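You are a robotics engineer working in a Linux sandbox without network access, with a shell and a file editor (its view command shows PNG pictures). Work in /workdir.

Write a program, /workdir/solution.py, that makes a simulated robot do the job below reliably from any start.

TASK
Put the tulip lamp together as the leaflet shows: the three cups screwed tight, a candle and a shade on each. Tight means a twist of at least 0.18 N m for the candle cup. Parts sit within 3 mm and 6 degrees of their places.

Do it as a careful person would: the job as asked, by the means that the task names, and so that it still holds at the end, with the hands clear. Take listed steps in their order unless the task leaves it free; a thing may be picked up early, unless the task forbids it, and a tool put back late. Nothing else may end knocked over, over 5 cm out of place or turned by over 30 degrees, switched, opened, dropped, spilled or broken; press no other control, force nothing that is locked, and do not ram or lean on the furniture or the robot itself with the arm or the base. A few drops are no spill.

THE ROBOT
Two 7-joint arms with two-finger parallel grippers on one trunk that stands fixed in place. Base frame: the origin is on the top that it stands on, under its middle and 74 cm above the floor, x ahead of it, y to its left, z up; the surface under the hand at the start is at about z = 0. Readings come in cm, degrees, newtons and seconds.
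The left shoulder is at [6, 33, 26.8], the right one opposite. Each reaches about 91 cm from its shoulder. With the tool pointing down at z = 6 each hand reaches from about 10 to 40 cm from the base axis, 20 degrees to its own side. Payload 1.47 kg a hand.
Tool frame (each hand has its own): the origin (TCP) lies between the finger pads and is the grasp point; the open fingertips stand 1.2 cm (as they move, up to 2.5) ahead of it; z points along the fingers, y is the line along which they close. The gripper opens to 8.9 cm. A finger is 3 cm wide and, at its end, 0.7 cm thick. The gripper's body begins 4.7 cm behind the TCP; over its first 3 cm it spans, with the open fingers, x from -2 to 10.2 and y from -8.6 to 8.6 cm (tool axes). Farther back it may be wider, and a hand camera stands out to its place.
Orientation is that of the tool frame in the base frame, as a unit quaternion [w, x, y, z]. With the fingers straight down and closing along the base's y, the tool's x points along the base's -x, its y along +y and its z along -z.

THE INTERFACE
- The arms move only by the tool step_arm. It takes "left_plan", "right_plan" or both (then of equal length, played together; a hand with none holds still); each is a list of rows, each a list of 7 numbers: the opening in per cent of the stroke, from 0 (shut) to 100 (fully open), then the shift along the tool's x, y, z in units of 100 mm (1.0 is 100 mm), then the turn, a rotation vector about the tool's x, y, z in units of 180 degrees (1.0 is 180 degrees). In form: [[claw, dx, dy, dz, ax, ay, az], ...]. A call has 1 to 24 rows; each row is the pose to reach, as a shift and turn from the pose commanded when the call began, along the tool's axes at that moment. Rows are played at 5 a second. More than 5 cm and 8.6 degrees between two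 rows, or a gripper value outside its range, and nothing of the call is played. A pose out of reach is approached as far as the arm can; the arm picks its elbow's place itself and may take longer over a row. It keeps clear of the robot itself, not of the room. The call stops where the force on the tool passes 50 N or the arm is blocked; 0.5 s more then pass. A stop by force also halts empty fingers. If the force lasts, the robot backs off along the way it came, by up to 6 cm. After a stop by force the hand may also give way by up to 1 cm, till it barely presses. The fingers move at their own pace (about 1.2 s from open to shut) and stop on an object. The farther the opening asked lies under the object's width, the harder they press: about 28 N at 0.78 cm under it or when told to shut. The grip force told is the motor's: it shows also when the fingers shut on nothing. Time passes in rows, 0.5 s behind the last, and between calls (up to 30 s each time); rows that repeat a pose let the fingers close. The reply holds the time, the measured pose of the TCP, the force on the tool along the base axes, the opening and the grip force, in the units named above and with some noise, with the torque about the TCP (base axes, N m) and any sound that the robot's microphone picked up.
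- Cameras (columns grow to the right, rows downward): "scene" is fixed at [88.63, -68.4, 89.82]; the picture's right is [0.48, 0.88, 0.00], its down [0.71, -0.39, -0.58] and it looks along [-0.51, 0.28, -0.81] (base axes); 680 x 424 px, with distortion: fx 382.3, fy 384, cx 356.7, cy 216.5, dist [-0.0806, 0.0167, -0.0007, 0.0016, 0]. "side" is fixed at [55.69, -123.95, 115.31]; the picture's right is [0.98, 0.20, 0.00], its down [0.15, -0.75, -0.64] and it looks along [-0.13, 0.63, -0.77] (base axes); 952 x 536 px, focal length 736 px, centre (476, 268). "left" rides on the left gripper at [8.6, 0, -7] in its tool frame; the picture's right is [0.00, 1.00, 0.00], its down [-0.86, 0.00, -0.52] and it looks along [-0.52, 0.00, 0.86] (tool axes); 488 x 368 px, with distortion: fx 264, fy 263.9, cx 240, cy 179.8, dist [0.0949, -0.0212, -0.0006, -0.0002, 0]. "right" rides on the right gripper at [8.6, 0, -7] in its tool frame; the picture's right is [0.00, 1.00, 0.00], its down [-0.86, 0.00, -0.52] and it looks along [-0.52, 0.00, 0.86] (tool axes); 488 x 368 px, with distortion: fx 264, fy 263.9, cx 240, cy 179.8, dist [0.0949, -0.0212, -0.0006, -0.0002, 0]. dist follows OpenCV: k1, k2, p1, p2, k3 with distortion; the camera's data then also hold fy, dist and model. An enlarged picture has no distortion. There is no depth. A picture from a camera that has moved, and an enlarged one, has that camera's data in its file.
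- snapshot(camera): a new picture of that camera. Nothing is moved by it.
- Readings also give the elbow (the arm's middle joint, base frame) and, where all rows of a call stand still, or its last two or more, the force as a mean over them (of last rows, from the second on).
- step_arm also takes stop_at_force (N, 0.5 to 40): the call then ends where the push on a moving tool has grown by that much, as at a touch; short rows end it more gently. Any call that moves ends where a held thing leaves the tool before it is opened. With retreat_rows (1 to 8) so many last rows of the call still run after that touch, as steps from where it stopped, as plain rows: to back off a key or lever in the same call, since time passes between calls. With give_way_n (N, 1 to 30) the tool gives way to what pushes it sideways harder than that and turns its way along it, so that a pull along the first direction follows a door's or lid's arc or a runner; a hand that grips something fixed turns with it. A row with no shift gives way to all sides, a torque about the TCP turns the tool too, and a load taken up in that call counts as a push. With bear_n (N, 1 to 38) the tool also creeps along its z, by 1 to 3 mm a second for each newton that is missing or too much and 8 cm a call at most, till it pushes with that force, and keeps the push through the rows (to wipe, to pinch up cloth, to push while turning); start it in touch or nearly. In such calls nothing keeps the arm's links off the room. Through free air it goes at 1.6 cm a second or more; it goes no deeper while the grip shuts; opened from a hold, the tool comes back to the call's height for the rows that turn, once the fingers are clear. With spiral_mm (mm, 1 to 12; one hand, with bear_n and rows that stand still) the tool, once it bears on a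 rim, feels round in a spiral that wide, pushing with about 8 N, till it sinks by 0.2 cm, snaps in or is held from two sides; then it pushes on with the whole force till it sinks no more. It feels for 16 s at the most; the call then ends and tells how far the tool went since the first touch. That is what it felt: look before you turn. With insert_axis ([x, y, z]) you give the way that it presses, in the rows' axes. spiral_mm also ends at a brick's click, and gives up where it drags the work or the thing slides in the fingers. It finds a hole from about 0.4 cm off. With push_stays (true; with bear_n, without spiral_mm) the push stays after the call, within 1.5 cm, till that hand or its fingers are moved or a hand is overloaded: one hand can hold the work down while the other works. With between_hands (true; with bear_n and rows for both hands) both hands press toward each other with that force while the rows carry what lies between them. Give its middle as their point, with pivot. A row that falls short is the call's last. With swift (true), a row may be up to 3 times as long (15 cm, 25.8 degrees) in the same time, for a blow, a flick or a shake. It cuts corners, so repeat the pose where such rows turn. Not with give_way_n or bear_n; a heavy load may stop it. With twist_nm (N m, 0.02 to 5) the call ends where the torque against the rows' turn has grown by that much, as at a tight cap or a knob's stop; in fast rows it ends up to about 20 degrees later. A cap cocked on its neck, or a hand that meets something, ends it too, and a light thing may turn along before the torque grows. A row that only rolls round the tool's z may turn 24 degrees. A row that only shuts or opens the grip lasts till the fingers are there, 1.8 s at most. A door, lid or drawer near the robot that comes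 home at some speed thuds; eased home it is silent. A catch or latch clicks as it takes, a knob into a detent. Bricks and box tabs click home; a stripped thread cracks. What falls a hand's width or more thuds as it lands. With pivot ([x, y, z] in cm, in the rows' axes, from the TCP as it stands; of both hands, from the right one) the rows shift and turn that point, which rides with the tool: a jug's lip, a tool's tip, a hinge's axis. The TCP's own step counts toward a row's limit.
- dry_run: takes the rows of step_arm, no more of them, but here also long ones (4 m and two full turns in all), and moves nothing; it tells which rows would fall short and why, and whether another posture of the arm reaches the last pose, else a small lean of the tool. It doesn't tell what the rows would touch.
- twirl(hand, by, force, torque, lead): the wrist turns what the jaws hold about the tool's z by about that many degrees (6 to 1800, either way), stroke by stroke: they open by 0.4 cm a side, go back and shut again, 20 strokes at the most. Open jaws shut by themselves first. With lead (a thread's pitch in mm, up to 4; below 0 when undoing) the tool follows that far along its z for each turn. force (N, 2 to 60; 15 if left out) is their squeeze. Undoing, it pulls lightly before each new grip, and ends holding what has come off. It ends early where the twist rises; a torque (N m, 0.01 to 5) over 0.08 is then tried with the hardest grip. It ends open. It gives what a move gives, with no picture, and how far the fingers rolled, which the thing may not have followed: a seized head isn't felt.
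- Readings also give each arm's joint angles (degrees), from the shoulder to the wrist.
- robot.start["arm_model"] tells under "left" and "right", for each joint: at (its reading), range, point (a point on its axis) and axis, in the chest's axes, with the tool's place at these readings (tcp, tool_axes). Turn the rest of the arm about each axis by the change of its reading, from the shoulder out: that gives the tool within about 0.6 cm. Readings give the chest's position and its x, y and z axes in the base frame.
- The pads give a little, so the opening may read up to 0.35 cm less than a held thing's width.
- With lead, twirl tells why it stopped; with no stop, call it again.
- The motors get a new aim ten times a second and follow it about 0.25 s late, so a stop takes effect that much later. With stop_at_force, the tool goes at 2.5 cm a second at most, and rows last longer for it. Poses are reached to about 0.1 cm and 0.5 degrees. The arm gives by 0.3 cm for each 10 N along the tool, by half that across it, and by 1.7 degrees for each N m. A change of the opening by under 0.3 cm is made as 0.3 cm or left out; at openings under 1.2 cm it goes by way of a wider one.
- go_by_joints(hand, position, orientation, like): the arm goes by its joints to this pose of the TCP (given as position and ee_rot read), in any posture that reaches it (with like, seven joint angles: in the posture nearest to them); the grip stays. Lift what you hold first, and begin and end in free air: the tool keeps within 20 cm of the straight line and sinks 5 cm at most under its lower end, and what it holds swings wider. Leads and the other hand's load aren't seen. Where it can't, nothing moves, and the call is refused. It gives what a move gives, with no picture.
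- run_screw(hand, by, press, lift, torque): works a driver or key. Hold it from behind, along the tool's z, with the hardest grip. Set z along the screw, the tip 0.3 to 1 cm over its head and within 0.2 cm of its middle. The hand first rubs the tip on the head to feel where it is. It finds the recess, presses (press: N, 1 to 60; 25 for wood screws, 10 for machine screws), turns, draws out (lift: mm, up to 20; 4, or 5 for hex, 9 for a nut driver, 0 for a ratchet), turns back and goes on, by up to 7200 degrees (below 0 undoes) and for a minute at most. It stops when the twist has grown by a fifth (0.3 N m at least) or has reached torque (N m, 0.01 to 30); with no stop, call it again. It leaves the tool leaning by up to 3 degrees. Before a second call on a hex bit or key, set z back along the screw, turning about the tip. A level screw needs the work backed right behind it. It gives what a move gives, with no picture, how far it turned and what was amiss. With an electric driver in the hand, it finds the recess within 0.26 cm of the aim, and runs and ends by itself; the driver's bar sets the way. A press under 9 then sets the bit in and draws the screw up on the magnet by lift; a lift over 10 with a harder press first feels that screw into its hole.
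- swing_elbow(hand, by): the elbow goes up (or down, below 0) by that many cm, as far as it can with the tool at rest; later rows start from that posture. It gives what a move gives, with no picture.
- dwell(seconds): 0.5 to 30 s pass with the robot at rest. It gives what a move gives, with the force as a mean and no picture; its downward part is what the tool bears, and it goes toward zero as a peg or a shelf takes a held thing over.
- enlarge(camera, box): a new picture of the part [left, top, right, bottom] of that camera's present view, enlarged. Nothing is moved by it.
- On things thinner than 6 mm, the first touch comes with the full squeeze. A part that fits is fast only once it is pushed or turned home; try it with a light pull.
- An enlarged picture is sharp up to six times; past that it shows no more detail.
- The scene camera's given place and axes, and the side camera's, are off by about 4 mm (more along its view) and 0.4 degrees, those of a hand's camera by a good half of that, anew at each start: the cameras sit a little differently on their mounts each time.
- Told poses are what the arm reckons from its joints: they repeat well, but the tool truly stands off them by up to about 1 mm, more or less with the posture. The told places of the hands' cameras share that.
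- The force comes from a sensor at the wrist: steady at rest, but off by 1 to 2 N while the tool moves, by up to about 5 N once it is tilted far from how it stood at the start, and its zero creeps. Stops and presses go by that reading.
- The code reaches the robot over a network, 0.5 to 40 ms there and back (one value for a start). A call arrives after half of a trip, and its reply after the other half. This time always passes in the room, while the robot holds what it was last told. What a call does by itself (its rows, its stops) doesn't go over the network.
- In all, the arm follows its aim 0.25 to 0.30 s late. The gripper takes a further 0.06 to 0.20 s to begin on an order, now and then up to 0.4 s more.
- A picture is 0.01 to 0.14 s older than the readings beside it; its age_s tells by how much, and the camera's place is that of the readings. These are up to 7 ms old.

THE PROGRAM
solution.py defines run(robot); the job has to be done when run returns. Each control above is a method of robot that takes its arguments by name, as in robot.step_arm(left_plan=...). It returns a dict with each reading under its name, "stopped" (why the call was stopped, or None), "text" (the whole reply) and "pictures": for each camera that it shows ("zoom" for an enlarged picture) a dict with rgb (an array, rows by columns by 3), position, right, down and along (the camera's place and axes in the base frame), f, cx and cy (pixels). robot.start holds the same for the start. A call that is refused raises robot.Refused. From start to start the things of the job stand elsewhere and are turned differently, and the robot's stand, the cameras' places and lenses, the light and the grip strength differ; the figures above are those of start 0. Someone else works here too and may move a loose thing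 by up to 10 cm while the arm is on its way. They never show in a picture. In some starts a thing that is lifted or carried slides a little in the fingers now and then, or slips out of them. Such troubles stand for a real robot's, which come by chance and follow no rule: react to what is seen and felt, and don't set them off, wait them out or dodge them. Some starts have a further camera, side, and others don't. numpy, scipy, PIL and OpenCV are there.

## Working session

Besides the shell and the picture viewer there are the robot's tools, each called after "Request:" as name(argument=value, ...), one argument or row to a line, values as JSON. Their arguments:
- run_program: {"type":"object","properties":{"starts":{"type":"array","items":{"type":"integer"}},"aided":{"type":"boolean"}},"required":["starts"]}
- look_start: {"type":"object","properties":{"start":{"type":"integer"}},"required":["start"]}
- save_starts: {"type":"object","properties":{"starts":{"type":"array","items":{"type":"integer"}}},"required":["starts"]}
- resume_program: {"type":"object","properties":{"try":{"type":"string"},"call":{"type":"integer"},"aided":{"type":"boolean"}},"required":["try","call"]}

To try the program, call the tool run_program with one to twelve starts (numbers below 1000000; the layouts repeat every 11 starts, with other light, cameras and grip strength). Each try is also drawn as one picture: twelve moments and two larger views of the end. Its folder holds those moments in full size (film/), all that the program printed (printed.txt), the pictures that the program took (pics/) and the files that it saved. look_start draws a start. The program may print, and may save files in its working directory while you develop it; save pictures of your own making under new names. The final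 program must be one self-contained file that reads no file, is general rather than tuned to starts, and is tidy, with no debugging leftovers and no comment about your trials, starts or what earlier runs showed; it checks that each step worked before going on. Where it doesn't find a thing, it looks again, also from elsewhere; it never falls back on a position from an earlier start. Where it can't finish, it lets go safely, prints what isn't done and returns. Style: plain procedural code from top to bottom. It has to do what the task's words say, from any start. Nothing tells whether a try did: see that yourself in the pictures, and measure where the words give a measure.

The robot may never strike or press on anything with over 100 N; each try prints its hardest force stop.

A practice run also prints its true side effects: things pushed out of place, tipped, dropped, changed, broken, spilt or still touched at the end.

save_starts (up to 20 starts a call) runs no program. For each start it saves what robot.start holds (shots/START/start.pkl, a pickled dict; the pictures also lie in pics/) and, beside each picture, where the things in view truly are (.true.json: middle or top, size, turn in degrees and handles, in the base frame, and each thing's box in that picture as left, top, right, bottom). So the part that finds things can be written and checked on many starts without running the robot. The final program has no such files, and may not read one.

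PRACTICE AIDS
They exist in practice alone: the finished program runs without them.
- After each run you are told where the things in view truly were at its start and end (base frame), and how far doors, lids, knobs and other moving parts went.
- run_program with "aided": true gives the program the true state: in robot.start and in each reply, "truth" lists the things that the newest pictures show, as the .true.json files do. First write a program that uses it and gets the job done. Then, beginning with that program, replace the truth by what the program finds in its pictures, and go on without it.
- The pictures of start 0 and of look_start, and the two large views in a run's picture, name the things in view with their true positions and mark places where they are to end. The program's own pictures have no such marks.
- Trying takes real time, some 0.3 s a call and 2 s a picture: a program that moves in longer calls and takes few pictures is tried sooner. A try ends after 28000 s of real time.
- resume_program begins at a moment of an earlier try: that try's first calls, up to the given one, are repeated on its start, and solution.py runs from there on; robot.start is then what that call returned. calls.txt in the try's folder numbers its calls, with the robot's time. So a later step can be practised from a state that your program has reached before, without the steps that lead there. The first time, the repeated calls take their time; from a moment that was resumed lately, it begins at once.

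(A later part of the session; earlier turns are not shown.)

Request:
run_program(
  starts=[110,111,112,113,114,115,116,117,118,119,120],
)

```text
start 110: the program ran to its end; ended at 980 s after 579 calls; force stops 0; side effects: none; picture: runs/025_start110/film.png
truly, at the start (base frame, cm): red stem middle [79.9, -43.1, 2.6], turned -57.0 degrees; brass collar middle [13.9, -28.2, 0.6], turned 6.0 degrees; brass branch middle [44.7, -21.7, 1.7], turned -52.0 degrees; drip dish middle [28.2, -48.0, 0.6], turned 164.0 degrees; white candle middle [29.4, -16.7, 3.5], turned 156.0 degrees; tulip shade middle [70.6, -41.3, 4.3], turned -55.0 degrees; drip dish middle [24.3, -12.4, 0.6], turned 72.0 degrees; white candle middle [51.0, -18.7, 3.5], turned 18.0 degrees; tulip shade middle [54.0, -34.0, 4.3], turned -51.0 degrees; drip dish middle [6.5, -13.6, 0.6], turned 19.0 degrees; white candle middle [59.2, -27.4, 3.5], turned 82.0 degrees; tulip shade middle [63.2, -54.0, 4.3], turned 163.0 degrees; candle cup middle [23.8, -34.3, 1.8], turned 100.0 degrees; candle cup middle [27.9, -1.9, 1.8], turned 90.0 degrees; candle cup middle [13.4, 4.0, 1.8], turned -90.0 degrees; lamp leaflet middle [62.4, -9.3, 13.3], turned -50.0 degrees
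truly, at the end (base frame, cm): red stem middle [35.5, -28.0, 4.6], turned -119.0 degrees; brass collar middle [35.6, -28.1, 7.8], turned -66.0 degrees; brass branch middle [35.5, -28.0, 10.1], turned 135.0 degrees; drip dish middle [35.6, -28.1, 12.4], turned 153.0 degrees; white candle middle [29.5, -22.1, 15.1], turned -119.0 degrees; tulip shade middle [35.5, -28.0, 18.8], turned -92.0 degrees; drip dish middle [41.6, -34.0, 10.0], turned -81.0 degrees; white candle middle [35.5, -28.1, 17.5], turned -30.0 degrees; tulip shade middle [41.6, -33.9, 16.4], turned -94.0 degrees; drip dish middle [29.5, -22.0, 10.0], turned 179.0 degrees; white candle middle [41.5, -34.0, 15.1], turned -42.0 degrees; tulip shade middle [29.5, -22.1, 16.4], turned -42.0 degrees; candle cup middle [29.5, -22.1, 11.6], turned -122.0 degrees; candle cup middle [35.5, -28.1, 14.0], turned -37.0 degrees; candle cup middle [41.6, -34.0, 11.6], turned 146.0 degrees; lamp foot middle [35.5, -28.1, 6.7], turned -46.0 degrees
   56.7 s  taking the stem at [ 79.9 -43.    2.6] lean 8
  111.6 s  taking the stem at [36.6  9.1  2.6] lean 0
  145.2 s  the stem is on post 0
  145.2 s  taking the collar at [ 13.8 -28.1   0.6] lean -35
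  179.9 s  taking the collar at [25.5 10.9  0.6] lean 0
  212.3 s  the collar is on post 0
  212.3 s  taking the branch at [ 44.6 -21.5   1.7] lean -16
  240.3 s  taking the branch at [32.  12.   1.7] lean 0
  269.2 s  the branch is on post 0
  269.2 s  taking the dish at [ 28.2 -47.9   0.6] lean 0
  295.9 s  the dish is on post 0
  295.9 s  taking the dish at [ 24.3 -12.2   0.6] lean 0
  326.4 s  the dish is on post -1
  326.4 s  taking the dish at [  6.4 -13.5   0.6] lean 16
  362.9 s  taking the dish at [17.4 -7.4  0.6] lean 0
  391.7 s  the dish is on post 1
  391.7 s  taking the cup at [28.  -1.8  1.8] lean 0
  485.9 s  the cup was turned by 1050.0 degrees: None
  510.7 s  the cup was turned by 46.0 degrees: the twist at the wrist rose to the torque asked for
  513.1 s  the cup is on post 0
  513.1 s  taking the cup at [13.3  4.1  1.8] lean 0
  610.2 s  the cup was turned by 1020.0 degrees: None
  634.7 s  the cup was turned by 62.0 degrees: the twist at the wrist rose to the torque asked for
  637.1 s  the cup is on post -1
  637.1 s  taking the cup at [ 23.7 -34.3   1.8] lean -16
  664.2 s  taking the cup at [20.  -8.8  1.8] lean 0
  764.1 s  the cup was turned by 1080.0 degrees: the twist at the wrist rose to the torque asked for
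  766.5 s  the cup is on post 1
  766.5 s  taking the candle at [ 50.9 -18.6   3.5] lean 0
  792.4 s  the candle is on post 0
  792.4 s  taking the candle at [ 59.2 -27.4   3.5] lean 0
  821.0 s  the candle is on post -1
  821.0 s  taking the candle at [ 29.7 -16.6   3.5] lean -16
  848.2 s  taking the candle at [30.1 -6.2  3.5] lean 0
  875.8 s  the candle is on post 1
  875.8 s  taking the shade at [ 54.  -33.9   4.2] lean 0
  911.6 s  the shade is on post -1
  911.6 s  taking the shade at [ 63.2 -53.9   4.2] lean 0
  945.1 s  the shade is on post 1
  945.1 s  taking the shade at [ 70.6 -41.2   4.2] lean 0
  977.7 s  the shade is on post 0
The lamp is together.

start 111: the program ran to its end; ended at 894 s after 523 calls; force stops 0; side effects: none; picture: runs/025_start111/film.png
truly, at the start (base frame, cm): red stem middle [48.2, -32.8, 2.6], turned -112.0 degrees; brass collar middle [9.7, -13.3, 0.6], turned -51.0 degrees; brass branch middle [48.3, -19.8, 1.7], turned -60.0 degrees; drip dish middle [26.4, -17.3, 0.6], turned 165.0 degrees; white candle middle [28.7, -43.8, 3.5], turned -103.0 degrees; tulip shade middle [55.6, -39.3, 4.3], turned 84.0 degrees; drip dish middle [21.4, -2.4, 0.6], turned -9.0 degrees; white candle middle [67.6, -22.8, 3.5], turned 160.0 degrees; tulip shade middle [67.4, -43.8, 4.3], turned 75.0 degrees; drip dish middle [13.3, -6.9, 0.6], turned -35.0 degrees; white candle middle [65.9, -59.0, 3.5], turned -49.0 degrees; tulip shade middle [43.0, -56.3, 4.3], turned 152.0 degrees; candle cup middle [2.6, -19.0, 1.8], turned 90.0 degrees; candle cup middle [9.4, 4.0, 1.8], turned -33.0 degrees; candle cup middle [32.0, -5.5, 1.8], turned 78.0 degrees; lamp leaflet middle [54.2, -0.5, 13.3], turned -51.0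 degrees
truly, at the end (base frame, cm): red stem middle [35.5, -28.0, 4.6], turned -154.0 degrees; brass collar middle [35.6, -28.1, 7.8], turned -158.0 degrees; brass branch middle [35.6, -28.1, 10.1], turned -43.0 degrees; drip dish middle [29.3, -22.2, 10.0], turned -36.0 degrees; white candle middle [41.8, -33.8, 15.1], turned -120.0 degrees; tulip shade middle [29.4, -22.3, 16.4], turned -128.0 degrees; drip dish middle [35.5, -28.1, 12.4], turned -115.0 degrees; white candle middle [29.4, -22.3, 15.1], turned -28.0 degrees; tulip shade middle [41.8, -33.9, 16.4], turned 42.0 degrees; drip dish middle [41.9, -33.9, 10.0], turned -167.0 degrees; white candle middle [35.6, -28.1, 17.5], turned -77.0 degrees; tulip shade middle [35.6, -28.1, 18.8], turned 142.0 degrees; candle cup middle [41.8, -33.9, 11.6], turned -116.0 degrees; candle cup middle [29.4, -22.3, 11.6], turned 34.0 degrees; candle cup middle [35.5, -28.1, 14.0], turned -41.0 degrees; lamp foot middle [35.5, -28.1, 6.7], turned -45.0 degrees
   56.9 s  taking the stem at [ 48.2 -32.8   2.6] lean 0
  114.3 s  the stem is on post 0
  114.3 s  taking the collar at [  9.7 -13.3   0.6] lean -16
  141.1 s  taking the collar at [20.8 12.6  0.6] lean 0
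  171.6 s  the collar is on post 0
  171.6 s  taking the branch at [ 48.4 -19.8   1.7] lean 0
  201.3 s  the branch is on post 0
  201.3 s  taking the dish at [21.7 -2.4  0.6] lean 0
  228.6 s  the dish is on post 0
  228.6 s  taking the dish at [13.3 -6.9  0.6] lean 0
  259.0 s  the dish is on post -1
  259.0 s  taking the dish at [ 26.5 -17.4   0.6] lean 0
  291.5 s  the dish is on post 1
  291.5 s  taking the cup at [32.  -5.5  1.8] lean 0
  385.5 s  the cup was turned by 1060.0 degrees: None
  409.4 s  the cup was turned by 47.0 degrees: the twist at the wrist rose to the torque asked for
  411.8 s  the cup is on post 0
  411.8 s  taking the cup at [  2.5 -19.    1.8] lean -30
  445.8 s  taking the cup at [20.  -8.8  1.8] lean 0
  536.5 s  the cup was turned by 1020.0 degrees: None
  561.5 s  the cup was turned by 62.0 degrees: the twist at the wrist rose to the torque asked for
  563.8 s  the cup is on post -1
  563.8 s  taking the cup at [9.4 4.  1.8] lean -35
  595.2 s  taking the cup at [19.6  8.9  1.8] lean 0
  693.1 s  the cup was turned by 1082.0 degrees: the twist at the wrist rose to the torque asked for
  695.4 s  the cup is on post 1
  695.4 s  taking the candle at [ 66.  -59.    3.5] lean 0
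  724.8 s  the candle is on post 0
  724.8 s  taking the candle at [ 28.7 -44.1   3.5] lean 0
  754.0 s  the candle is on post -1
  754.0 s  taking the candle at [ 67.6 -22.9   3.5] lean 0
  784.7 s  the candle is on post 1
  784.7 s  taking the shade at [ 67.4 -43.8   4.2] lean 0
  817.6 s  the shade is on post -1
  817.6 s  taking the shade at [ 55.6 -39.3   4.2] lean 0
  857.0 s  the shade is on post 1
  857.0 s  taking the shade at [ 43.5 -56.9   4.2] lean 0
  864.2 s  there is no block at [ 31.6 -71.7]
  891.4 s  the shade is on post 0
The lamp is together.

start 112: the program ran to its end; ended at 903 s after 543 calls; force stops 0; side effects: none; picture: runs/025_start112/film.png
truly, at the start (base frame, cm): red stem middle [5.0, 18.5, 2.6], turned 170.0 degrees; brass collar middle [55.3, 36.6, 0.6], turned 115.0 degrees; brass branch middle [36.6, 48.7, 1.7], turned 146.0 degrees; drip dish middle [45.6, 57.3, 0.6], turned -132.0 degrees; white candle middle [39.3, 19.4, 3.5], turned -31.0 degrees; tulip shade middle [26.6, 10.8, 4.3], turned -47.0 degrees; drip dish middle [19.4, 34.6, 0.6], turned 170.0 degrees; white candle middle [35.3, 13.5, 3.5], turned -133.0 degrees; tulip shade middle [18.5, 3.9, 4.3], turned 90.0 degrees; drip dish middle [78.1, 37.3, 0.6], turned 102.0 degrees; white candle middle [7.5, 8.3, 3.5], turned -108.0 degrees; tulip shade middle [31.8, -0.1, 4.3], turned 74.0 degrees; candle cup middle [46.8, 18.6, 1.8], turned 44.0 degrees; candle cup middle [62.9, 54.8, 1.8], turned 15.0 degrees; candle cup middle [44.6, 36.3, 1.8], turned 67.0 degrees; lamp foot middle [35.6, 28.1, 6.7], turned -135.0 degrees
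truly, at the end (base frame, cm): red stem middle [35.3, 28.2, 4.6], turned 4.0 degrees; brass collar middle [35.3, 28.2, 7.8], turned 150.0 degrees; brass branch middle [35.3, 28.2, 10.1], turned -139.0 degrees; drip dish middle [35.3, 28.2, 12.4], turned -123.0 degrees; white candle middle [28.8, 22.7, 15.1], turned -148.0 degrees; tulip shade middle [41.7, 33.6, 16.4], turned 71.0 degrees; drip dish middle [41.8, 33.7, 10.0], turned -175.0 degrees; white candle middle [35.3, 28.1, 17.5], turned -59.0 degrees; tulip shade middle [35.3, 28.1, 18.8], turned -163.0 degrees; drip dish middle [28.7, 22.6, 10.0], turned -70.0 degrees; white candle middle [41.7, 33.7, 15.1], turned -11.0 degrees; tulip shade middle [28.8, 22.7, 16.4], turned -13.0 degrees; candle cup middle [35.2, 28.2, 14.0], turned 74.0 degrees; candle cup middle [28.8, 22.6, 11.6], turned -171.0 degrees; candle cup middle [41.7, 33.7, 11.6], turned 59.0 degrees; lamp foot middle [35.2, 28.2, 6.7], turned -138.0 degrees
   55.7 s  taking the stem at [ 5.  18.5  2.6] lean -35
  116.8 s  taking the stem at [19.6 -8.9  2.6] lean 0
  154.5 s  the stem is on post 0
  154.5 s  taking the collar at [55.2 36.7  0.6] lean 0
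  185.0 s  the collar is on post 0
  185.0 s  taking the branch at [35.6 48.   1.7] lean 0
  191.2 s  there is no branch at [35.6 48. ]
  191.2 s  taking the branch at [36.6 48.7  1.7] lean 0
  220.3 s  the branch is on post 0
  220.3 s  taking the dish at [45.6 57.4  0.6] lean 0
  244.7 s  the dish is on post 0
  244.7 s  taking the dish at [76.6 36.5  0.6] lean 0
  251.4 s  there is no dish at [76.6 36.5]
  251.4 s  taking the dish at [78.1 37.4  0.6] lean 8
  278.7 s  taking the dish at [57.8 38.4  0.6] lean 0
  303.4 s  the dish is on post -1
  303.4 s  taking the dish at [19.4 34.5  0.6] lean -30
  333.3 s  taking the dish at [33.7 49.   0.6] lean 0
  357.0 s  the dish is on post 1
  357.0 s  taking the cup at [46.8 18.6  1.8] lean 0
  456.0 s  the cup was turned by 1109.0 degrees: the twist at the wrist rose to the torque asked for
  458.4 s  the cup is on post 0
  458.4 s  taking the cup at [62.8 54.9  1.8] lean 0
  550.8 s  the cup was turned by 1000.0 degrees: None
  574.9 s  the cup was turned by 82.0 degrees: the twist at the wrist rose to the torque asked for
  577.3 s  the cup is on post -1
  577.3 s  taking the cup at [44.6 36.4  1.8] lean -30
  608.2 s  taking the cup at [47.8 46.6  1.8] lean 0
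  707.5 s  the cup was turned by 1089.0 degrees: the twist at the wrist rose to the torque asked for
  709.8 s  the cup is on post 1
  709.8 s  taking the candle at [35.2 13.6  3.5] lean 0
  738.4 s  the candle is on post 0
  738.4 s  taking the candle at [39.3 19.6  3.5] lean 0
  767.6 s  the candle is on post -1
  767.6 s  taking the candle at [7.4 8.4 3.5] lean 0
  800.1 s  the candle is on post 1
  800.1 s  taking the shade at [31.9  0.   4.2] lean 0
  833.4 s  the shade is on post -1
  833.4 s  taking the shade at [26.5 11.   4.2] lean 0
  867.9 s  the shade is on post 1
  867.9 s  taking the shade at [18.5  3.9  4.2] lean 0
  900.4 s  the shade is on post 0
The lamp is together.

start 113: the program ran to its end; ended at 1049 s after 639 calls; force stops 0; side effects: none; picture: runs/025_start113/film.png
truly, at the start (base frame, cm): red stem middle [73.0, -15.5, 2.6], turned 120.0 degrees; brass collar middle [19.5, -33.7, 0.6], turned 139.0 degrees; brass branch middle [37.9, 3.1, 1.7], turned -1.0 degrees; drip dish middle [33.8, -24.3, 0.6], turned 11.0 degrees; white candle middle [49.5, -21.0, 3.5], turned -125.0 degrees; tulip shade middle [56.2, 1.8, 4.3], turned -172.0 degrees; drip dish middle [10.0, -11.3, 0.6], turned 89.0 degrees; white candle middle [69.4, -1.6, 3.5], turned -56.0 degrees; tulip shade middle [69.4, 6.3, 4.3], turned -37.0 degrees; drip dish middle [18.5, -15.5, 0.6], turned -77.0 degrees; white candle middle [43.4, -22.8, 3.5], turned -90.0 degrees; tulip shade middle [84.2, -9.0, 4.3], turned -169.0 degrees; candle cup middle [26.2, -7.8, 1.8], turned 27.0 degrees; candle cup middle [19.0, 0.3, 1.8], turned 98.0 degrees; candle cup middle [20.2, 13.8, 1.8], turned 127.0 degrees; lamp foot middle [40.0, -9.7, 6.7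], turned 0.0 degrees
truly, at the end (base frame, cm): red stem middle [39.9, -9.7, 4.6], turned 110.0 degrees; brass collar middle [40.0, -9.7, 7.8], turned 114.0 degrees; brass branch middle [39.9, -9.7, 10.1], turned 3.0 degrees; drip dish middle [40.0, -9.8, 12.4], turned -33.0 degrees; white candle middle [39.9, -9.7, 17.5], turned -137.0 degrees; tulip shade middle [48.5, -9.2, 16.4], turned 156.0 degrees; drip dish middle [31.4, -10.2, 10.0], turned 147.0 degrees; white candle middle [31.5, -10.1, 15.1], turned 71.0 degrees; tulip shade middle [31.5, -10.1, 16.4], turned 98.0 degrees; drip dish middle [48.4, -9.3, 10.0], turned 146.0 degrees; white candle middle [48.4, -9.3, 15.1], turned -103.0 degrees; tulip shade middle [39.8, -9.8, 18.8], turned 132.0 degrees; candle cup middle [31.4, -10.1, 11.6], turned 58.0 degrees; candle cup middle [48.4, -9.3, 11.6], turned 10.0 degrees; candle cup middle [39.9, -9.8, 14.0], turned 7.0 degrees
   74.8 s  taking the stem at [ 73.  -15.4   2.6] lean 0
  142.1 s  the stem is on post 0
  142.1 s  taking the collar at [ 19.5 -33.7   0.6] lean -30
  170.4 s  taking the collar at [17.5 -7.4  0.6] lean 0
  199.2 s  the collar is on post 0
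  199.2 s  taking the branch at [37.9  3.1  1.7] lean 0
  228.3 s  the branch is on post 0
  228.3 s  taking the dish at [ 33.9 -24.3   0.6] lean 0
  258.6 s  the dish is on post 0
  258.6 s  taking the dish at [-28.   11.3   0.6] lean 0
  275.4 s  a move was not finished: it found no way there; nothing moved
  275.4 s  could not take the dish: no way there
  275.4 s  taking the dish at [-28.   11.3   0.6] lean 0
  280.5 s  there is no dish at [-28.   11.3]
  280.5 s  taking the dish at [ 18.5 -15.5   0.6] lean -16
  317.3 s  taking the dish at [30.   8.5  0.6] lean 0
  344.6 s  the dish is not seated: it stands 0.73 cm high
  362.7 s  the dish is on post -1
  362.7 s  taking the dish at [ 10.3 -11.1   0.6] lean -16
  390.0 s  taking the dish at [30.   8.6  0.6] lean 0
  419.2 s  the dish is on post 1
  419.2 s  taking the cup at [20.2 13.8  1.8] lean 0
  514.7 s  the cup was turned by 1020.0 degrees: None
  539.1 s  the cup was turned by 84.0 degrees: the twist at the wrist rose to the torque asked for
  541.5 s  the cup is on post 0
  541.5 s  taking the cup at [19.   0.3  1.8] lean 0
  639.0 s  the cup was turned by 1030.0 degrees: None
  663.0 s  the cup was turned by 62.0 degrees: the twist at the wrist rose to the torque asked for
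  665.3 s  the cup is on post -1
  665.3 s  taking the cup at [26.2 -7.9  1.8] lean -16
  693.7 s  taking the cup at [20.7 -0.1  1.8] lean 0
  794.5 s  the cup was turned by 1082.0 degrees: the twist at the wrist rose to the torque asked for
  796.9 s  the cup is on post 1
  796.9 s  taking the candle at [ 49.6 -21.1   3.5] lean 0
  825.0 s  the candle is on post 0
  825.0 s  taking the candle at [ 43.4 -22.8   3.5] lean 0
  852.8 s  the candle is on post -1
  852.8 s  taking the candle at [69.3 -1.6  3.5] lean 0
  885.0 s  the candle is on post 1
  885.0 s  taking the shade at [56.1  1.8  4.2] lean 0
  919.4 s  the shade is on post -1
  919.4 s  taking the shade at [69.4  6.2  4.2] lean 8
  947.0 s  taking the shade at [27.1 14.5  4.2] lean 0
  979.6 s  the shade is on post 1
  979.6 s  taking the shade at [84.3 -8.9  4.2] lean 24
 1012.3 s  taking the shade at [27.2 14.5  4.2] lean 0
 1046.8 s  the shade is on post 0
The lamp is together.

start 114: the program ran to its end; ended at 932 s after 570 calls; force stops 0; side effects: none; picture: runs/025_start114/film.png
truly, at the start (base frame, cm): red stem middle [11.3, -1.9, 2.6], turned 119.0 degrees; brass collar middle [67.0, 43.9, 0.6], turned 123.0 degrees; brass branch middle [41.3, 14.1, 1.7], turned -127.0 degrees; drip dish middle [31.8, 48.4, 0.6], turned -117.0 degrees; white candle middle [14.2, -8.5, 3.5], turned -114.0 degrees; tulip shade middle [27.4, 0.2, 4.3], turned -41.0 degrees; drip dish middle [53.1, 25.3, 0.6], turned 105.0 degrees; white candle middle [30.6, -16.2, 3.5], turned 146.0 degrees; tulip shade middle [-4.3, 20.6, 4.3], turned -155.0 degrees; drip dish middle [22.3, 32.9, 0.6], turned -153.0 degrees; white candle middle [37.2, 30.4, 3.5], turned -134.0 degrees; tulip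 shade middle [3.5, -9.9, 4.3], turned -119.0 degrees; candle cup middle [45.7, 34.5, 1.8], turned 178.0 degrees; candle cup middle [17.5, 26.6, 1.8], turned -50.0 degrees; candle cup middle [58.9, 50.7, 1.8], turned -159.0 degrees; lamp leaflet middle [51.8, -1.1, 13.3], turned -138.0 degrees
truly, at the end (base frame, cm): red stem middle [28.4, 21.1, 4.6], turned 168.0 degrees; brass collar middle [28.4, 21.2, 7.8], turned 155.0 degrees; brass branch middle [28.4, 21.2, 10.1], turned -138.0 degrees; drip dish middle [28.5, 21.2, 12.4], turned -103.0 degrees; white candle middle [28.4, 21.1, 17.5], turned 8.0 degrees; tulip shade middle [22.2, 15.5, 16.4], turned -122.0 degrees; drip dish middle [22.2, 15.5, 10.0], turned -24.0 degrees; white candle middle [22.2, 15.5, 15.1], turned 131.0 degrees; tulip shade middle [28.5, 21.1, 18.8], turned 17.0 degrees; drip dish middle [34.7, 27.0, 10.0], turned -155.0 degrees; white candle middle [34.7, 26.9, 15.1], turned -147.0 degrees; tulip shade middle [34.7, 27.0, 16.4], turned -28.0 degrees; candle cup middle [28.4, 21.2, 14.0], turned -179.0 degrees; candle cup middle [34.7, 26.9, 11.6], turned 38.0 degrees; candle cup middle [22.1, 15.5, 11.6], turned 32.0 degrees; lamp foot middle [28.4, 21.2, 6.7], turned -136.0 degrees
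   55.8 s  taking the stem at [11.4 -1.8  2.6] lean 0
  111.0 s  the stem is on post 0
  111.0 s  taking the collar at [66.9 43.9  0.6] lean 0
  145.8 s  the collar is on post 0
  145.8 s  taking the branch at [41.3 14.2  1.7] lean 0
  156.4 s  there is no branch at [41.2 14.2]
  156.4 s  could not take the branch: it is not between the fingers
  164.7 s  taking the branch at [40.  23.4  1.7] lean 0
  196.0 s  the branch is on post 0
  196.0 s  taking the dish at [31.7 48.4  0.6] lean 0
  225.4 s  the dish is on post 0
  225.4 s  taking the dish at [53.  25.4  0.6] lean 0
  250.0 s  the dish is on post -1
  250.0 s  taking the dish at [22.3 32.9  0.6] lean -30
  278.4 s  taking the dish at [32.6 41.7  0.6] lean 0
  302.9 s  the dish is on post 1
  302.9 s  taking the cup at [45.6 34.6  1.8] lean 0
  405.8 s  the cup was turned by 1088.0 degrees: the twist at the wrist rose to the torque asked for
  408.1 s  the cup is on post 0
  408.1 s  taking the cup at [58.8 50.8  1.8] lean 0
  504.1 s  the cup was turned by 1020.0 degrees: None
  528.9 s  the cup was turned by 63.0 degrees: the twist at the wrist rose to the torque asked for
  531.2 s  the cup is on post -1
  531.2 s  taking the cup at [17.4 26.6  1.8] lean 42
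  558.8 s  taking the cup at [31.6 44.4  1.8] lean 0
  661.5 s  the cup was turned by 1083.0 degrees: the twist at the wrist rose to the torque asked for
  663.9 s  the cup is on post 1
  663.9 s  taking the candle at [14.3 -8.4  3.5] lean 0
  691.9 s  the candle is on post 0
  691.9 s  taking the candle at [ 30.6 -16.    3.5] lean 0
  721.9 s  the candle is on post -1
  721.9 s  taking the candle at [37.2 30.3  3.5] lean -30
  751.2 s  taking the candle at [45.1 41.3  3.5] lean 0
  774.8 s  the candle is on post 1
  774.8 s  taking the shade at [27.4  0.3  4.2] lean 0
  808.3 s  the shade is on post -1
  808.3 s  taking the shade at [  3.3 -10.2   4.2] lean -8
  836.0 s  taking the shade at [18.4 -5.1  4.2] lean 0
  866.1 s  the shade is on post 1
  866.1 s  taking the shade at [-4.7 20.5  4.2] lean -16
  901.0 s  taking the shade at [20.7  0.   4.2] lean 0
  929.9 s  the shade is on post 0
The lamp is together.

start 115: the program ran to its end; ended at 1076 s after 738 calls; force stops 0; side effects: none; picture: runs/025_start115/film.png
truly, at the start (base frame, cm): red stem middle [49.0, -64.4, 2.6], turned 95.0 degrees; brass collar middle [38.1, -8.8, 0.6], turned 81.0 degrees; brass branch middle [57.1, -30.2, 1.7], turned -38.0 degrees; drip dish middle [45.3, -16.1, 0.6], turned 32.0 degrees; white candle middle [44.2, -57.3, 3.5], turned -5.0 degrees; tulip shade middle [53.2, -39.0, 4.3], turned 16.0 degrees; drip dish middle [25.5, -35.4, 0.6], turned -166.0 degrees; white candle middle [59.2, -63.4, 3.5], turned 2.0 degrees; tulip shade middle [31.2, -43.6, 4.3], turned -170.0 degrees; drip dish middle [19.1, 2.9, 0.6], turned -105.0 degrees; white candle middle [66.6, -60.3, 3.5], turned -53.0 degrees; tulip shade middle [72.6, -49.0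, 4.3], turned 105.0 degrees; candle cup middle [13.2, -6.9, 1.8], turned 149.0 degrees; candle cup middle [30.6, -12.8, 1.8], turned -177.0 degrees; candle cup middle [24.2, -20.1, 1.8], turned -70.0 degrees; lamp leaflet middle [53.5, -0.1, 13.3], turned -52.0 degrees
truly, at the end (base frame, cm): red stem middle [35.5, -28.0, 4.6], turned 79.0 degrees; brass collar middle [35.6, -28.0, 7.8], turned 31.0 degrees; brass branch middle [35.5, -28.0, 10.1], turned -44.0 degrees; drip dish middle [41.7, -34.0, 10.0], turned -7.0 degrees; white candle middle [29.4, -22.2, 15.1], turned 164.0 degrees; tulip shade middle [29.5, -22.1, 16.4], turned 160.0 degrees; drip dish middle [29.3, -22.1, 10.0], turned -19.0 degrees; white candle middle [41.6, -34.0, 15.1], turned -11.0 degrees; tulip shade middle [35.5, -28.1, 18.8], turned 169.0 degrees; drip dish middle [35.6, -28.1, 12.4], turned 138.0 degrees; white candle middle [35.5, -28.0, 17.5], turned -76.0 degrees; tulip shade middle [41.7, -34.0, 16.4], turned 74.0 degrees; candle cup middle [41.6, -33.9, 11.6], turned -174.0 degrees; candle cup middle [35.5, -28.0, 14.0], turned 67.0 degrees; candle cup middle [29.4, -22.1, 11.6], turned -60.0 degrees; lamp foot middle [35.5, -28.0, 6.7], turned -45.0 degrees
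   55.1 s  taking the stem at [ 48.9 -64.4   2.6] lean 0
   88.0 s  there is no stem at [ 49.  -64.4]
   88.0 s  could not take the stem: it is not between the fingers
   96.0 s  taking the stem at [ 52.4 -58.5   2.6] lean 0
  135.4 s  the stem is on post 0
  135.4 s  taking the collar at [38.1 -8.9  0.6] lean 0
  166.8 s  the collar is on post 0
  166.8 s  taking the branch at [ 57.  -30.2   1.7] lean 0
  195.4 s  the branch is on post 0
  195.4 s  taking the dish at [19.   2.8  0.6] lean 0
  224.5 s  the dish is on post 0
  224.5 s  taking the dish at [ 45.5 -16.1   0.6] lean 0
  249.7 s  the dish is on post -1
  249.7 s  taking the dish at [ 25.6 -35.4   0.6] lean 16
  267.5 s  the dish has slipped out
  356.6 s  not found: {'dish': 1}
  356.6 s  taking the shade at [ 31.2 -43.7   4.2] lean 0
  381.4 s  taking the dish at [ 25.8 -38.1   0.6] lean -16
  410.7 s  taking the dish at [24.  -1.8  0.6] lean 0
  436.6 s  the dish is on post 1
  436.6 s  taking the cup at [ 30.6 -12.9   1.8] lean 0
  530.4 s  the cup was turned by 1050.0 degrees: None
  555.3 s  the cup was turned by 47.0 degrees: the twist at the wrist rose to the torque asked for
  557.7 s  the cup is on post 0
  557.7 s  taking the cup at [13.1 -7.   1.8] lean 0
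  570.1 s  the cup has slipped out
  578.1 s  taking the cup at [16.3 -7.6  1.8] lean 0
  583.1 s  taking the cup at [15.3 -7.4  2. ] lean 0
  615.8 s  taking the cup at [22.  -5.3  1.8] lean 0
  711.6 s  the cup was turned by 1020.0 degrees: None
  735.9 s  the cup was turned by 84.0 degrees: the twist at the wrist rose to the torque asked for
  738.2 s  the cup is on post -1
  738.2 s  taking the cup at [ 24.1 -20.2   1.8] lean -16
  765.3 s  taking the cup at [ 22.4 -10.3   1.8] lean 0
  864.3 s  the cup was turned by 1082.0 degrees: the twist at the wrist rose to the torque asked for
  866.7 s  the cup is on post 1
  866.7 s  taking the candle at [ 66.5 -60.3   3.5] lean 0
  896.6 s  the candle is on post 0
  896.6 s  taking the candle at [ 59.1 -63.3   3.5] lean 0
  944.1 s  the candle is on post -1
  944.1 s  taking the candle at [ 44.1 -57.3   3.5] lean 0
  972.6 s  the candle is on post 1
  972.6 s  taking the shade at [ 72.6 -49.    4.2] lean 0
 1007.3 s  the shade is on post -1
 1007.3 s  taking the shade at [ 52.9 -38.9   4.2] lean 0
 1039.9 s  the shade is on post 1
 1039.9 s  taking the shade at [ 31.9 -51.8   4.2] lean 0
 1073.4 s  the shade is on post 0
The lamp is together.

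start 116: the program ran to its end; ended at 882 s after 515 calls; force stops 0; side effects: none; picture: runs/025_start116/film.png
truly, at the start (base frame, cm): red stem middle [64.5, -35.3, 2.6], turned 129.0 degrees; brass collar middle [16.0, -11.0, 0.6], turned -9.0 degrees; brass branch middle [44.7, -18.9, 1.7], turned 110.0 degrees; drip dish middle [21.4, -0.8, 0.6], turned 50.0 degrees; white candle middle [21.1, -37.5, 3.5], turned -38.0 degrees; tulip shade middle [52.0, -66.2, 4.3], turned 168.0 degrees; drip dish middle [24.9, -19.0, 0.6], turned 95.0 degrees; white candle middle [57.5, -59.1, 3.5], turned -159.0 degrees; tulip shade middle [36.3, -48.3, 4.3], turned -106.0 degrees; drip dish middle [10.5, -21.2, 0.6], turned -14.0 degrees; white candle middle [52.4, -56.3, 3.5], turned 87.0 degrees; tulip shade middle [51.6, -35.4, 4.3], turned -43.0 degrees; candle cup middle [55.8, -29.9, 1.8], turned -150.0 degrees; candle cup middle [13.0, 2.8, 1.8], turned 25.0 degrees; candle cup middle [32.8, -1.8, 1.8], turned 175.0 degrees; lamp leaflet middle [51.9, 0.0, 13.3], turned -45.0 degrees
truly, at the end (base frame, cm): red stem middle [35.5, -28.0, 4.6], turned 88.0 degrees; brass collar middle [35.5, -28.1, 7.8], turned -119.0 degrees; brass branch middle [35.5, -28.1, 10.1], turned 136.0 degrees; drip dish middle [35.6, -28.1, 12.4], turned -27.0 degrees; white candle middle [29.5, -22.2, 15.1], turned 116.0 degrees; tulip shade middle [41.6, -34.1, 16.4], turned 160.0 degrees; drip dish middle [41.6, -34.1, 10.0], turned -46.0 degrees; white candle middle [41.6, -34.1, 15.1], turned 153.0 degrees; tulip shade middle [29.5, -22.2, 16.4], turned 57.0 degrees; drip dish middle [29.4, -22.1, 10.0], turned 53.0 degrees; white candle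 middle [35.6, -28.1, 17.5], turned 69.0 degrees; tulip shade middle [35.6, -28.1, 18.8], turned -41.0 degrees; candle cup middle [35.5, -28.1, 14.0], turned 90.0 degrees; candle cup middle [29.5, -22.2, 11.6], turned -17.0 degrees; candle cup middle [41.6, -34.1, 11.6], turned 5.0 degrees; lamp foot middle [35.5, -28.1, 6.7], turned -45.0 degrees
   59.1 s  taking the stem at [ 64.5 -35.4   2.6] lean 0
  115.3 s  the stem is on post 0
  115.3 s  taking the collar at [ 16.  -11.    0.6] lean 0
  145.3 s  the collar is on post 0
  145.3 s  taking the branch at [ 44.7 -19.    1.7] lean 0
  173.0 s  the branch is on post 0
  173.0 s  taking the dish at [21.4 -0.8  0.6] lean 0
  199.0 s  the dish is on post 0
  199.0 s  taking the dish at [ 24.9 -19.    0.6] lean -16
  229.7 s  taking the dish at [ 22.5 -10.3   0.6] lean 0
  255.5 s  the dish is on post -1
  255.5 s  taking the dish at [ 10.5 -21.2   0.6] lean -30
  284.4 s  taking the dish at [20.  -8.8  0.6] lean 0
  310.2 s  the dish is on post 1
  310.2 s  taking the cup at [ 55.8 -30.    1.8] lean 0
  404.1 s  the cup was turned by 1050.0 degrees: None
  429.1 s  the cup was turned by 41.0 degrees: the twist at the wrist rose to the torque asked for
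  431.4 s  the cup is on post 0
  431.4 s  taking the cup at [32.9 -1.8  1.8] lean 0
  525.8 s  the cup was turned by 1020.0 degrees: None
  550.1 s  the cup was turned by 63.0 degrees: the twist at the wrist rose to the torque asked for
  552.5 s  the cup is on post -1
  552.5 s  taking the cup at [13.   2.8  1.8] lean 0
  655.1 s  the cup was turned by 1082.0 degrees: the twist at the wrist rose to the torque asked for
  657.4 s  the cup is on post 1
  657.4 s  taking the candle at [ 52.3 -56.4   3.5] lean 0
  687.8 s  the candle is on post 0
  687.8 s  taking the candle at [ 57.4 -59.2   3.5] lean 0
  714.6 s  the candle is on post -1
  714.6 s  taking the candle at [ 21.1 -37.7   3.5] lean -16
  745.0 s  taking the candle at [ 22.4 -10.3   3.5] lean 0
  771.9 s  the candle is on post 1
  771.9 s  taking the shade at [ 51.9 -66.3   4.2] lean 0
  806.1 s  the shade is on post -1
  806.1 s  taking the shade at [ 36.1 -48.3   4.3] lean 0
  844.4 s  the shade is on post 1
  844.4 s  taking the shade at [ 51.6 -35.5   4.3] lean 0
  879.8 s  the shade is on post 0
The lamp is together.

start 117: the program ran to its end; ended at 930 s after 540 calls; force stops 0; side effects: none; picture: runs/025_start117/film.png
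truly, at the start (base frame, cm): red stem middle [62.8, -43.8, 2.6], turned 125.0 degrees; brass collar middle [19.7, 5.8, 0.6], turned 130.0 degrees; brass branch middle [43.5, -19.7, 1.7], turned -32.0 degrees; drip dish middle [25.8, -20.9, 0.6], turned 77.0 degrees; white candle middle [16.3, -23.8, 1.0], turned -57.0 degrees; tulip shade middle [30.9, -41.0, 4.3], turned -117.0 degrees; drip dish middle [13.5, -0.8, 0.6], turned 137.0 degrees; white candle middle [49.2, -54.3, 3.5], turned -3.0 degrees; tulip shade middle [58.3, -32.4, 4.3], turned -61.0 degrees; drip dish middle [18.3, -34.2, 0.6], turned 128.0 degrees; white candle middle [51.0, -39.0, 3.5], turned -110.0 degrees; tulip shade middle [53.9, -63.8, 4.3], turned -107.0 degrees; candle cup middle [33.7, -3.1, 1.8], turned 96.0 degrees; candle cup middle [11.6, 15.3, 1.8], turned -114.0 degrees; candle cup middle [27.2, 4.5, 1.8], turned 75.0 degrees; lamp leaflet middle [53.4, -0.6, 13.3], turned -43.0 degrees
truly, at the end (base frame, cm): red stem middle [35.5, -28.1, 4.6], turned 94.0 degrees; brass collar middle [35.5, -28.2, 7.8], turned 62.0 degrees; brass branch middle [35.5, -28.2, 10.1], turned -43.0 degrees; drip dish middle [41.8, -34.0, 10.0], turned -140.0 degrees; white candle middle [29.3, -22.3, 15.1], turned -48.0 degrees; tulip shade middle [35.5, -28.1, 18.8], turned -142.0 degrees; drip dish middle [35.5, -28.1, 12.4], turned 65.0 degrees; white candle middle [41.7, -34.0, 15.1], turned -21.0 degrees; tulip shade middle [41.8, -33.9, 16.4], turned -105.0 degrees; drip dish middle [29.3, -22.3, 10.0], turned -90.0 degrees; white candle middle [35.5, -28.1, 17.5], turned -145.0 degrees; tulip shade middle [29.4, -22.3, 16.4], turned 64.0 degrees; candle cup middle [41.7, -34.0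, 11.6], turned -66.0 degrees; candle cup middle [29.3, -22.4, 11.6], turned -51.0 degrees; candle cup middle [35.5, -28.1, 14.0], turned -73.0 degrees; lamp foot middle [35.5, -28.1, 6.7], turned -45.0 degrees
   55.5 s  taking the stem at [ 62.8 -43.8   2.6] lean 0
  120.6 s  the stem is on post 0
  120.6 s  taking the collar at [19.7  5.9  0.6] lean 0
  155.9 s  the collar is on post 0
  155.9 s  taking the branch at [ 43.5 -19.6   1.7] lean 0
  185.5 s  the branch is on post 0
  185.5 s  taking the dish at [13.5 -0.7  0.6] lean -16
  213.4 s  taking the dish at [22.1 -5.3  0.6] lean 0
  238.2 s  the dish is on post 0
  238.2 s  taking the dish at [ 25.8 -20.7   0.6] lean -35
  268.1 s  taking the dish at [ 22.4 -10.3   0.6] lean 0
  294.9 s  the dish is on post -1
  294.9 s  taking the dish at [ 18.3 -34.    0.6] lean -30
  322.7 s  taking the dish at [ 22.5 -10.3   0.6] lean 0
  349.6 s  the dish is on post 1
  349.6 s  taking the cup at [27.2  4.6  1.8] lean 0
  442.4 s  the cup was turned by 1060.0 degrees: None
  466.8 s  the cup was turned by 37.0 degrees: the twist at the wrist rose to the torque asked for
  469.2 s  the cup is on post 0
  469.2 s  taking the cup at [33.7 -3.   1.8] lean 0
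  562.6 s  the cup was turned by 1020.0 degrees: None
  586.8 s  the cup was turned by 84.0 degrees: the twist at the wrist rose to the torque asked for
  589.2 s  the cup is on post -1
  589.2 s  taking the cup at [11.5 15.4  1.8] lean 0
  692.1 s  the cup was turned by 1081.0 degrees: the twist at the wrist rose to the torque asked for
  694.5 s  the cup is on post 1
  694.5 s  taking the candle at [ 51.  -38.9   3.5] lean 0
  722.4 s  the candle is on post 0
  722.4 s  taking the candle at [ 49.3 -54.2   3.5] lean 0
  747.9 s  the candle is on post -1
  747.9 s  taking the candle at [ 15.9 -24.    1. ] lean -30
  754.1 s  taking the candle at [ 16.4 -23.7   1. ] lean -30
  788.9 s  taking the candle at [ 22.5 -10.4   3.5] lean 0
  829.9 s  the candle is on post 1
  829.9 s  taking the shade at [ 58.3 -32.3   4.2] lean 0
  862.3 s  the shade is on post -1
  862.3 s  taking the shade at [ 54.  -63.7   4.2] lean 0
  895.3 s  the shade is on post 1
  895.3 s  taking the shade at [ 31.  -41.2   4.2] lean 0
  927.8 s  the shade is on post 0
The lamp is together.

start 118: the program ran to its end; ended at 920 s after 558 calls; force stops 0; side effects: none; picture: runs/025_start118/film.png
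truly, at the start (base frame, cm): red stem middle [62.1, -33.0, 2.6], turned 84.0 degrees; brass collar middle [42.6, -12.0, 0.6], turned -7.0 degrees; brass branch middle [32.3, -42.0, 1.7], turned 144.0 degrees; drip dish middle [21.6, -18.5, 0.6], turned 101.0 degrees; white candle middle [38.1, -16.8, 3.5], turned 142.0 degrees; tulip shade middle [76.0, -34.3, 4.3], turned -59.0 degrees; drip dish middle [17.1, 12.5, 0.6], turned -70.0 degrees; white candle middle [27.7, -14.1, 3.5], turned -11.0 degrees; tulip shade middle [47.4, -18.9, 4.3], turned -52.0 degrees; drip dish middle [1.9, -18.3, 0.6], turned -72.0 degrees; white candle middle [56.3, -58.5, 3.5], turned 139.0 degrees; tulip shade middle [50.6, -28.9, 4.3], turned -16.0 degrees; candle cup middle [11.3, 1.4, 1.8], turned -12.0 degrees; candle cup middle [13.0, -25.2, 1.8], turned -14.0 degrees; candle cup middle [15.7, -6.5, 1.8], turned -26.0 degrees; lamp leaflet middle [55.4, 0.0, 13.3], turned -49.0 degrees
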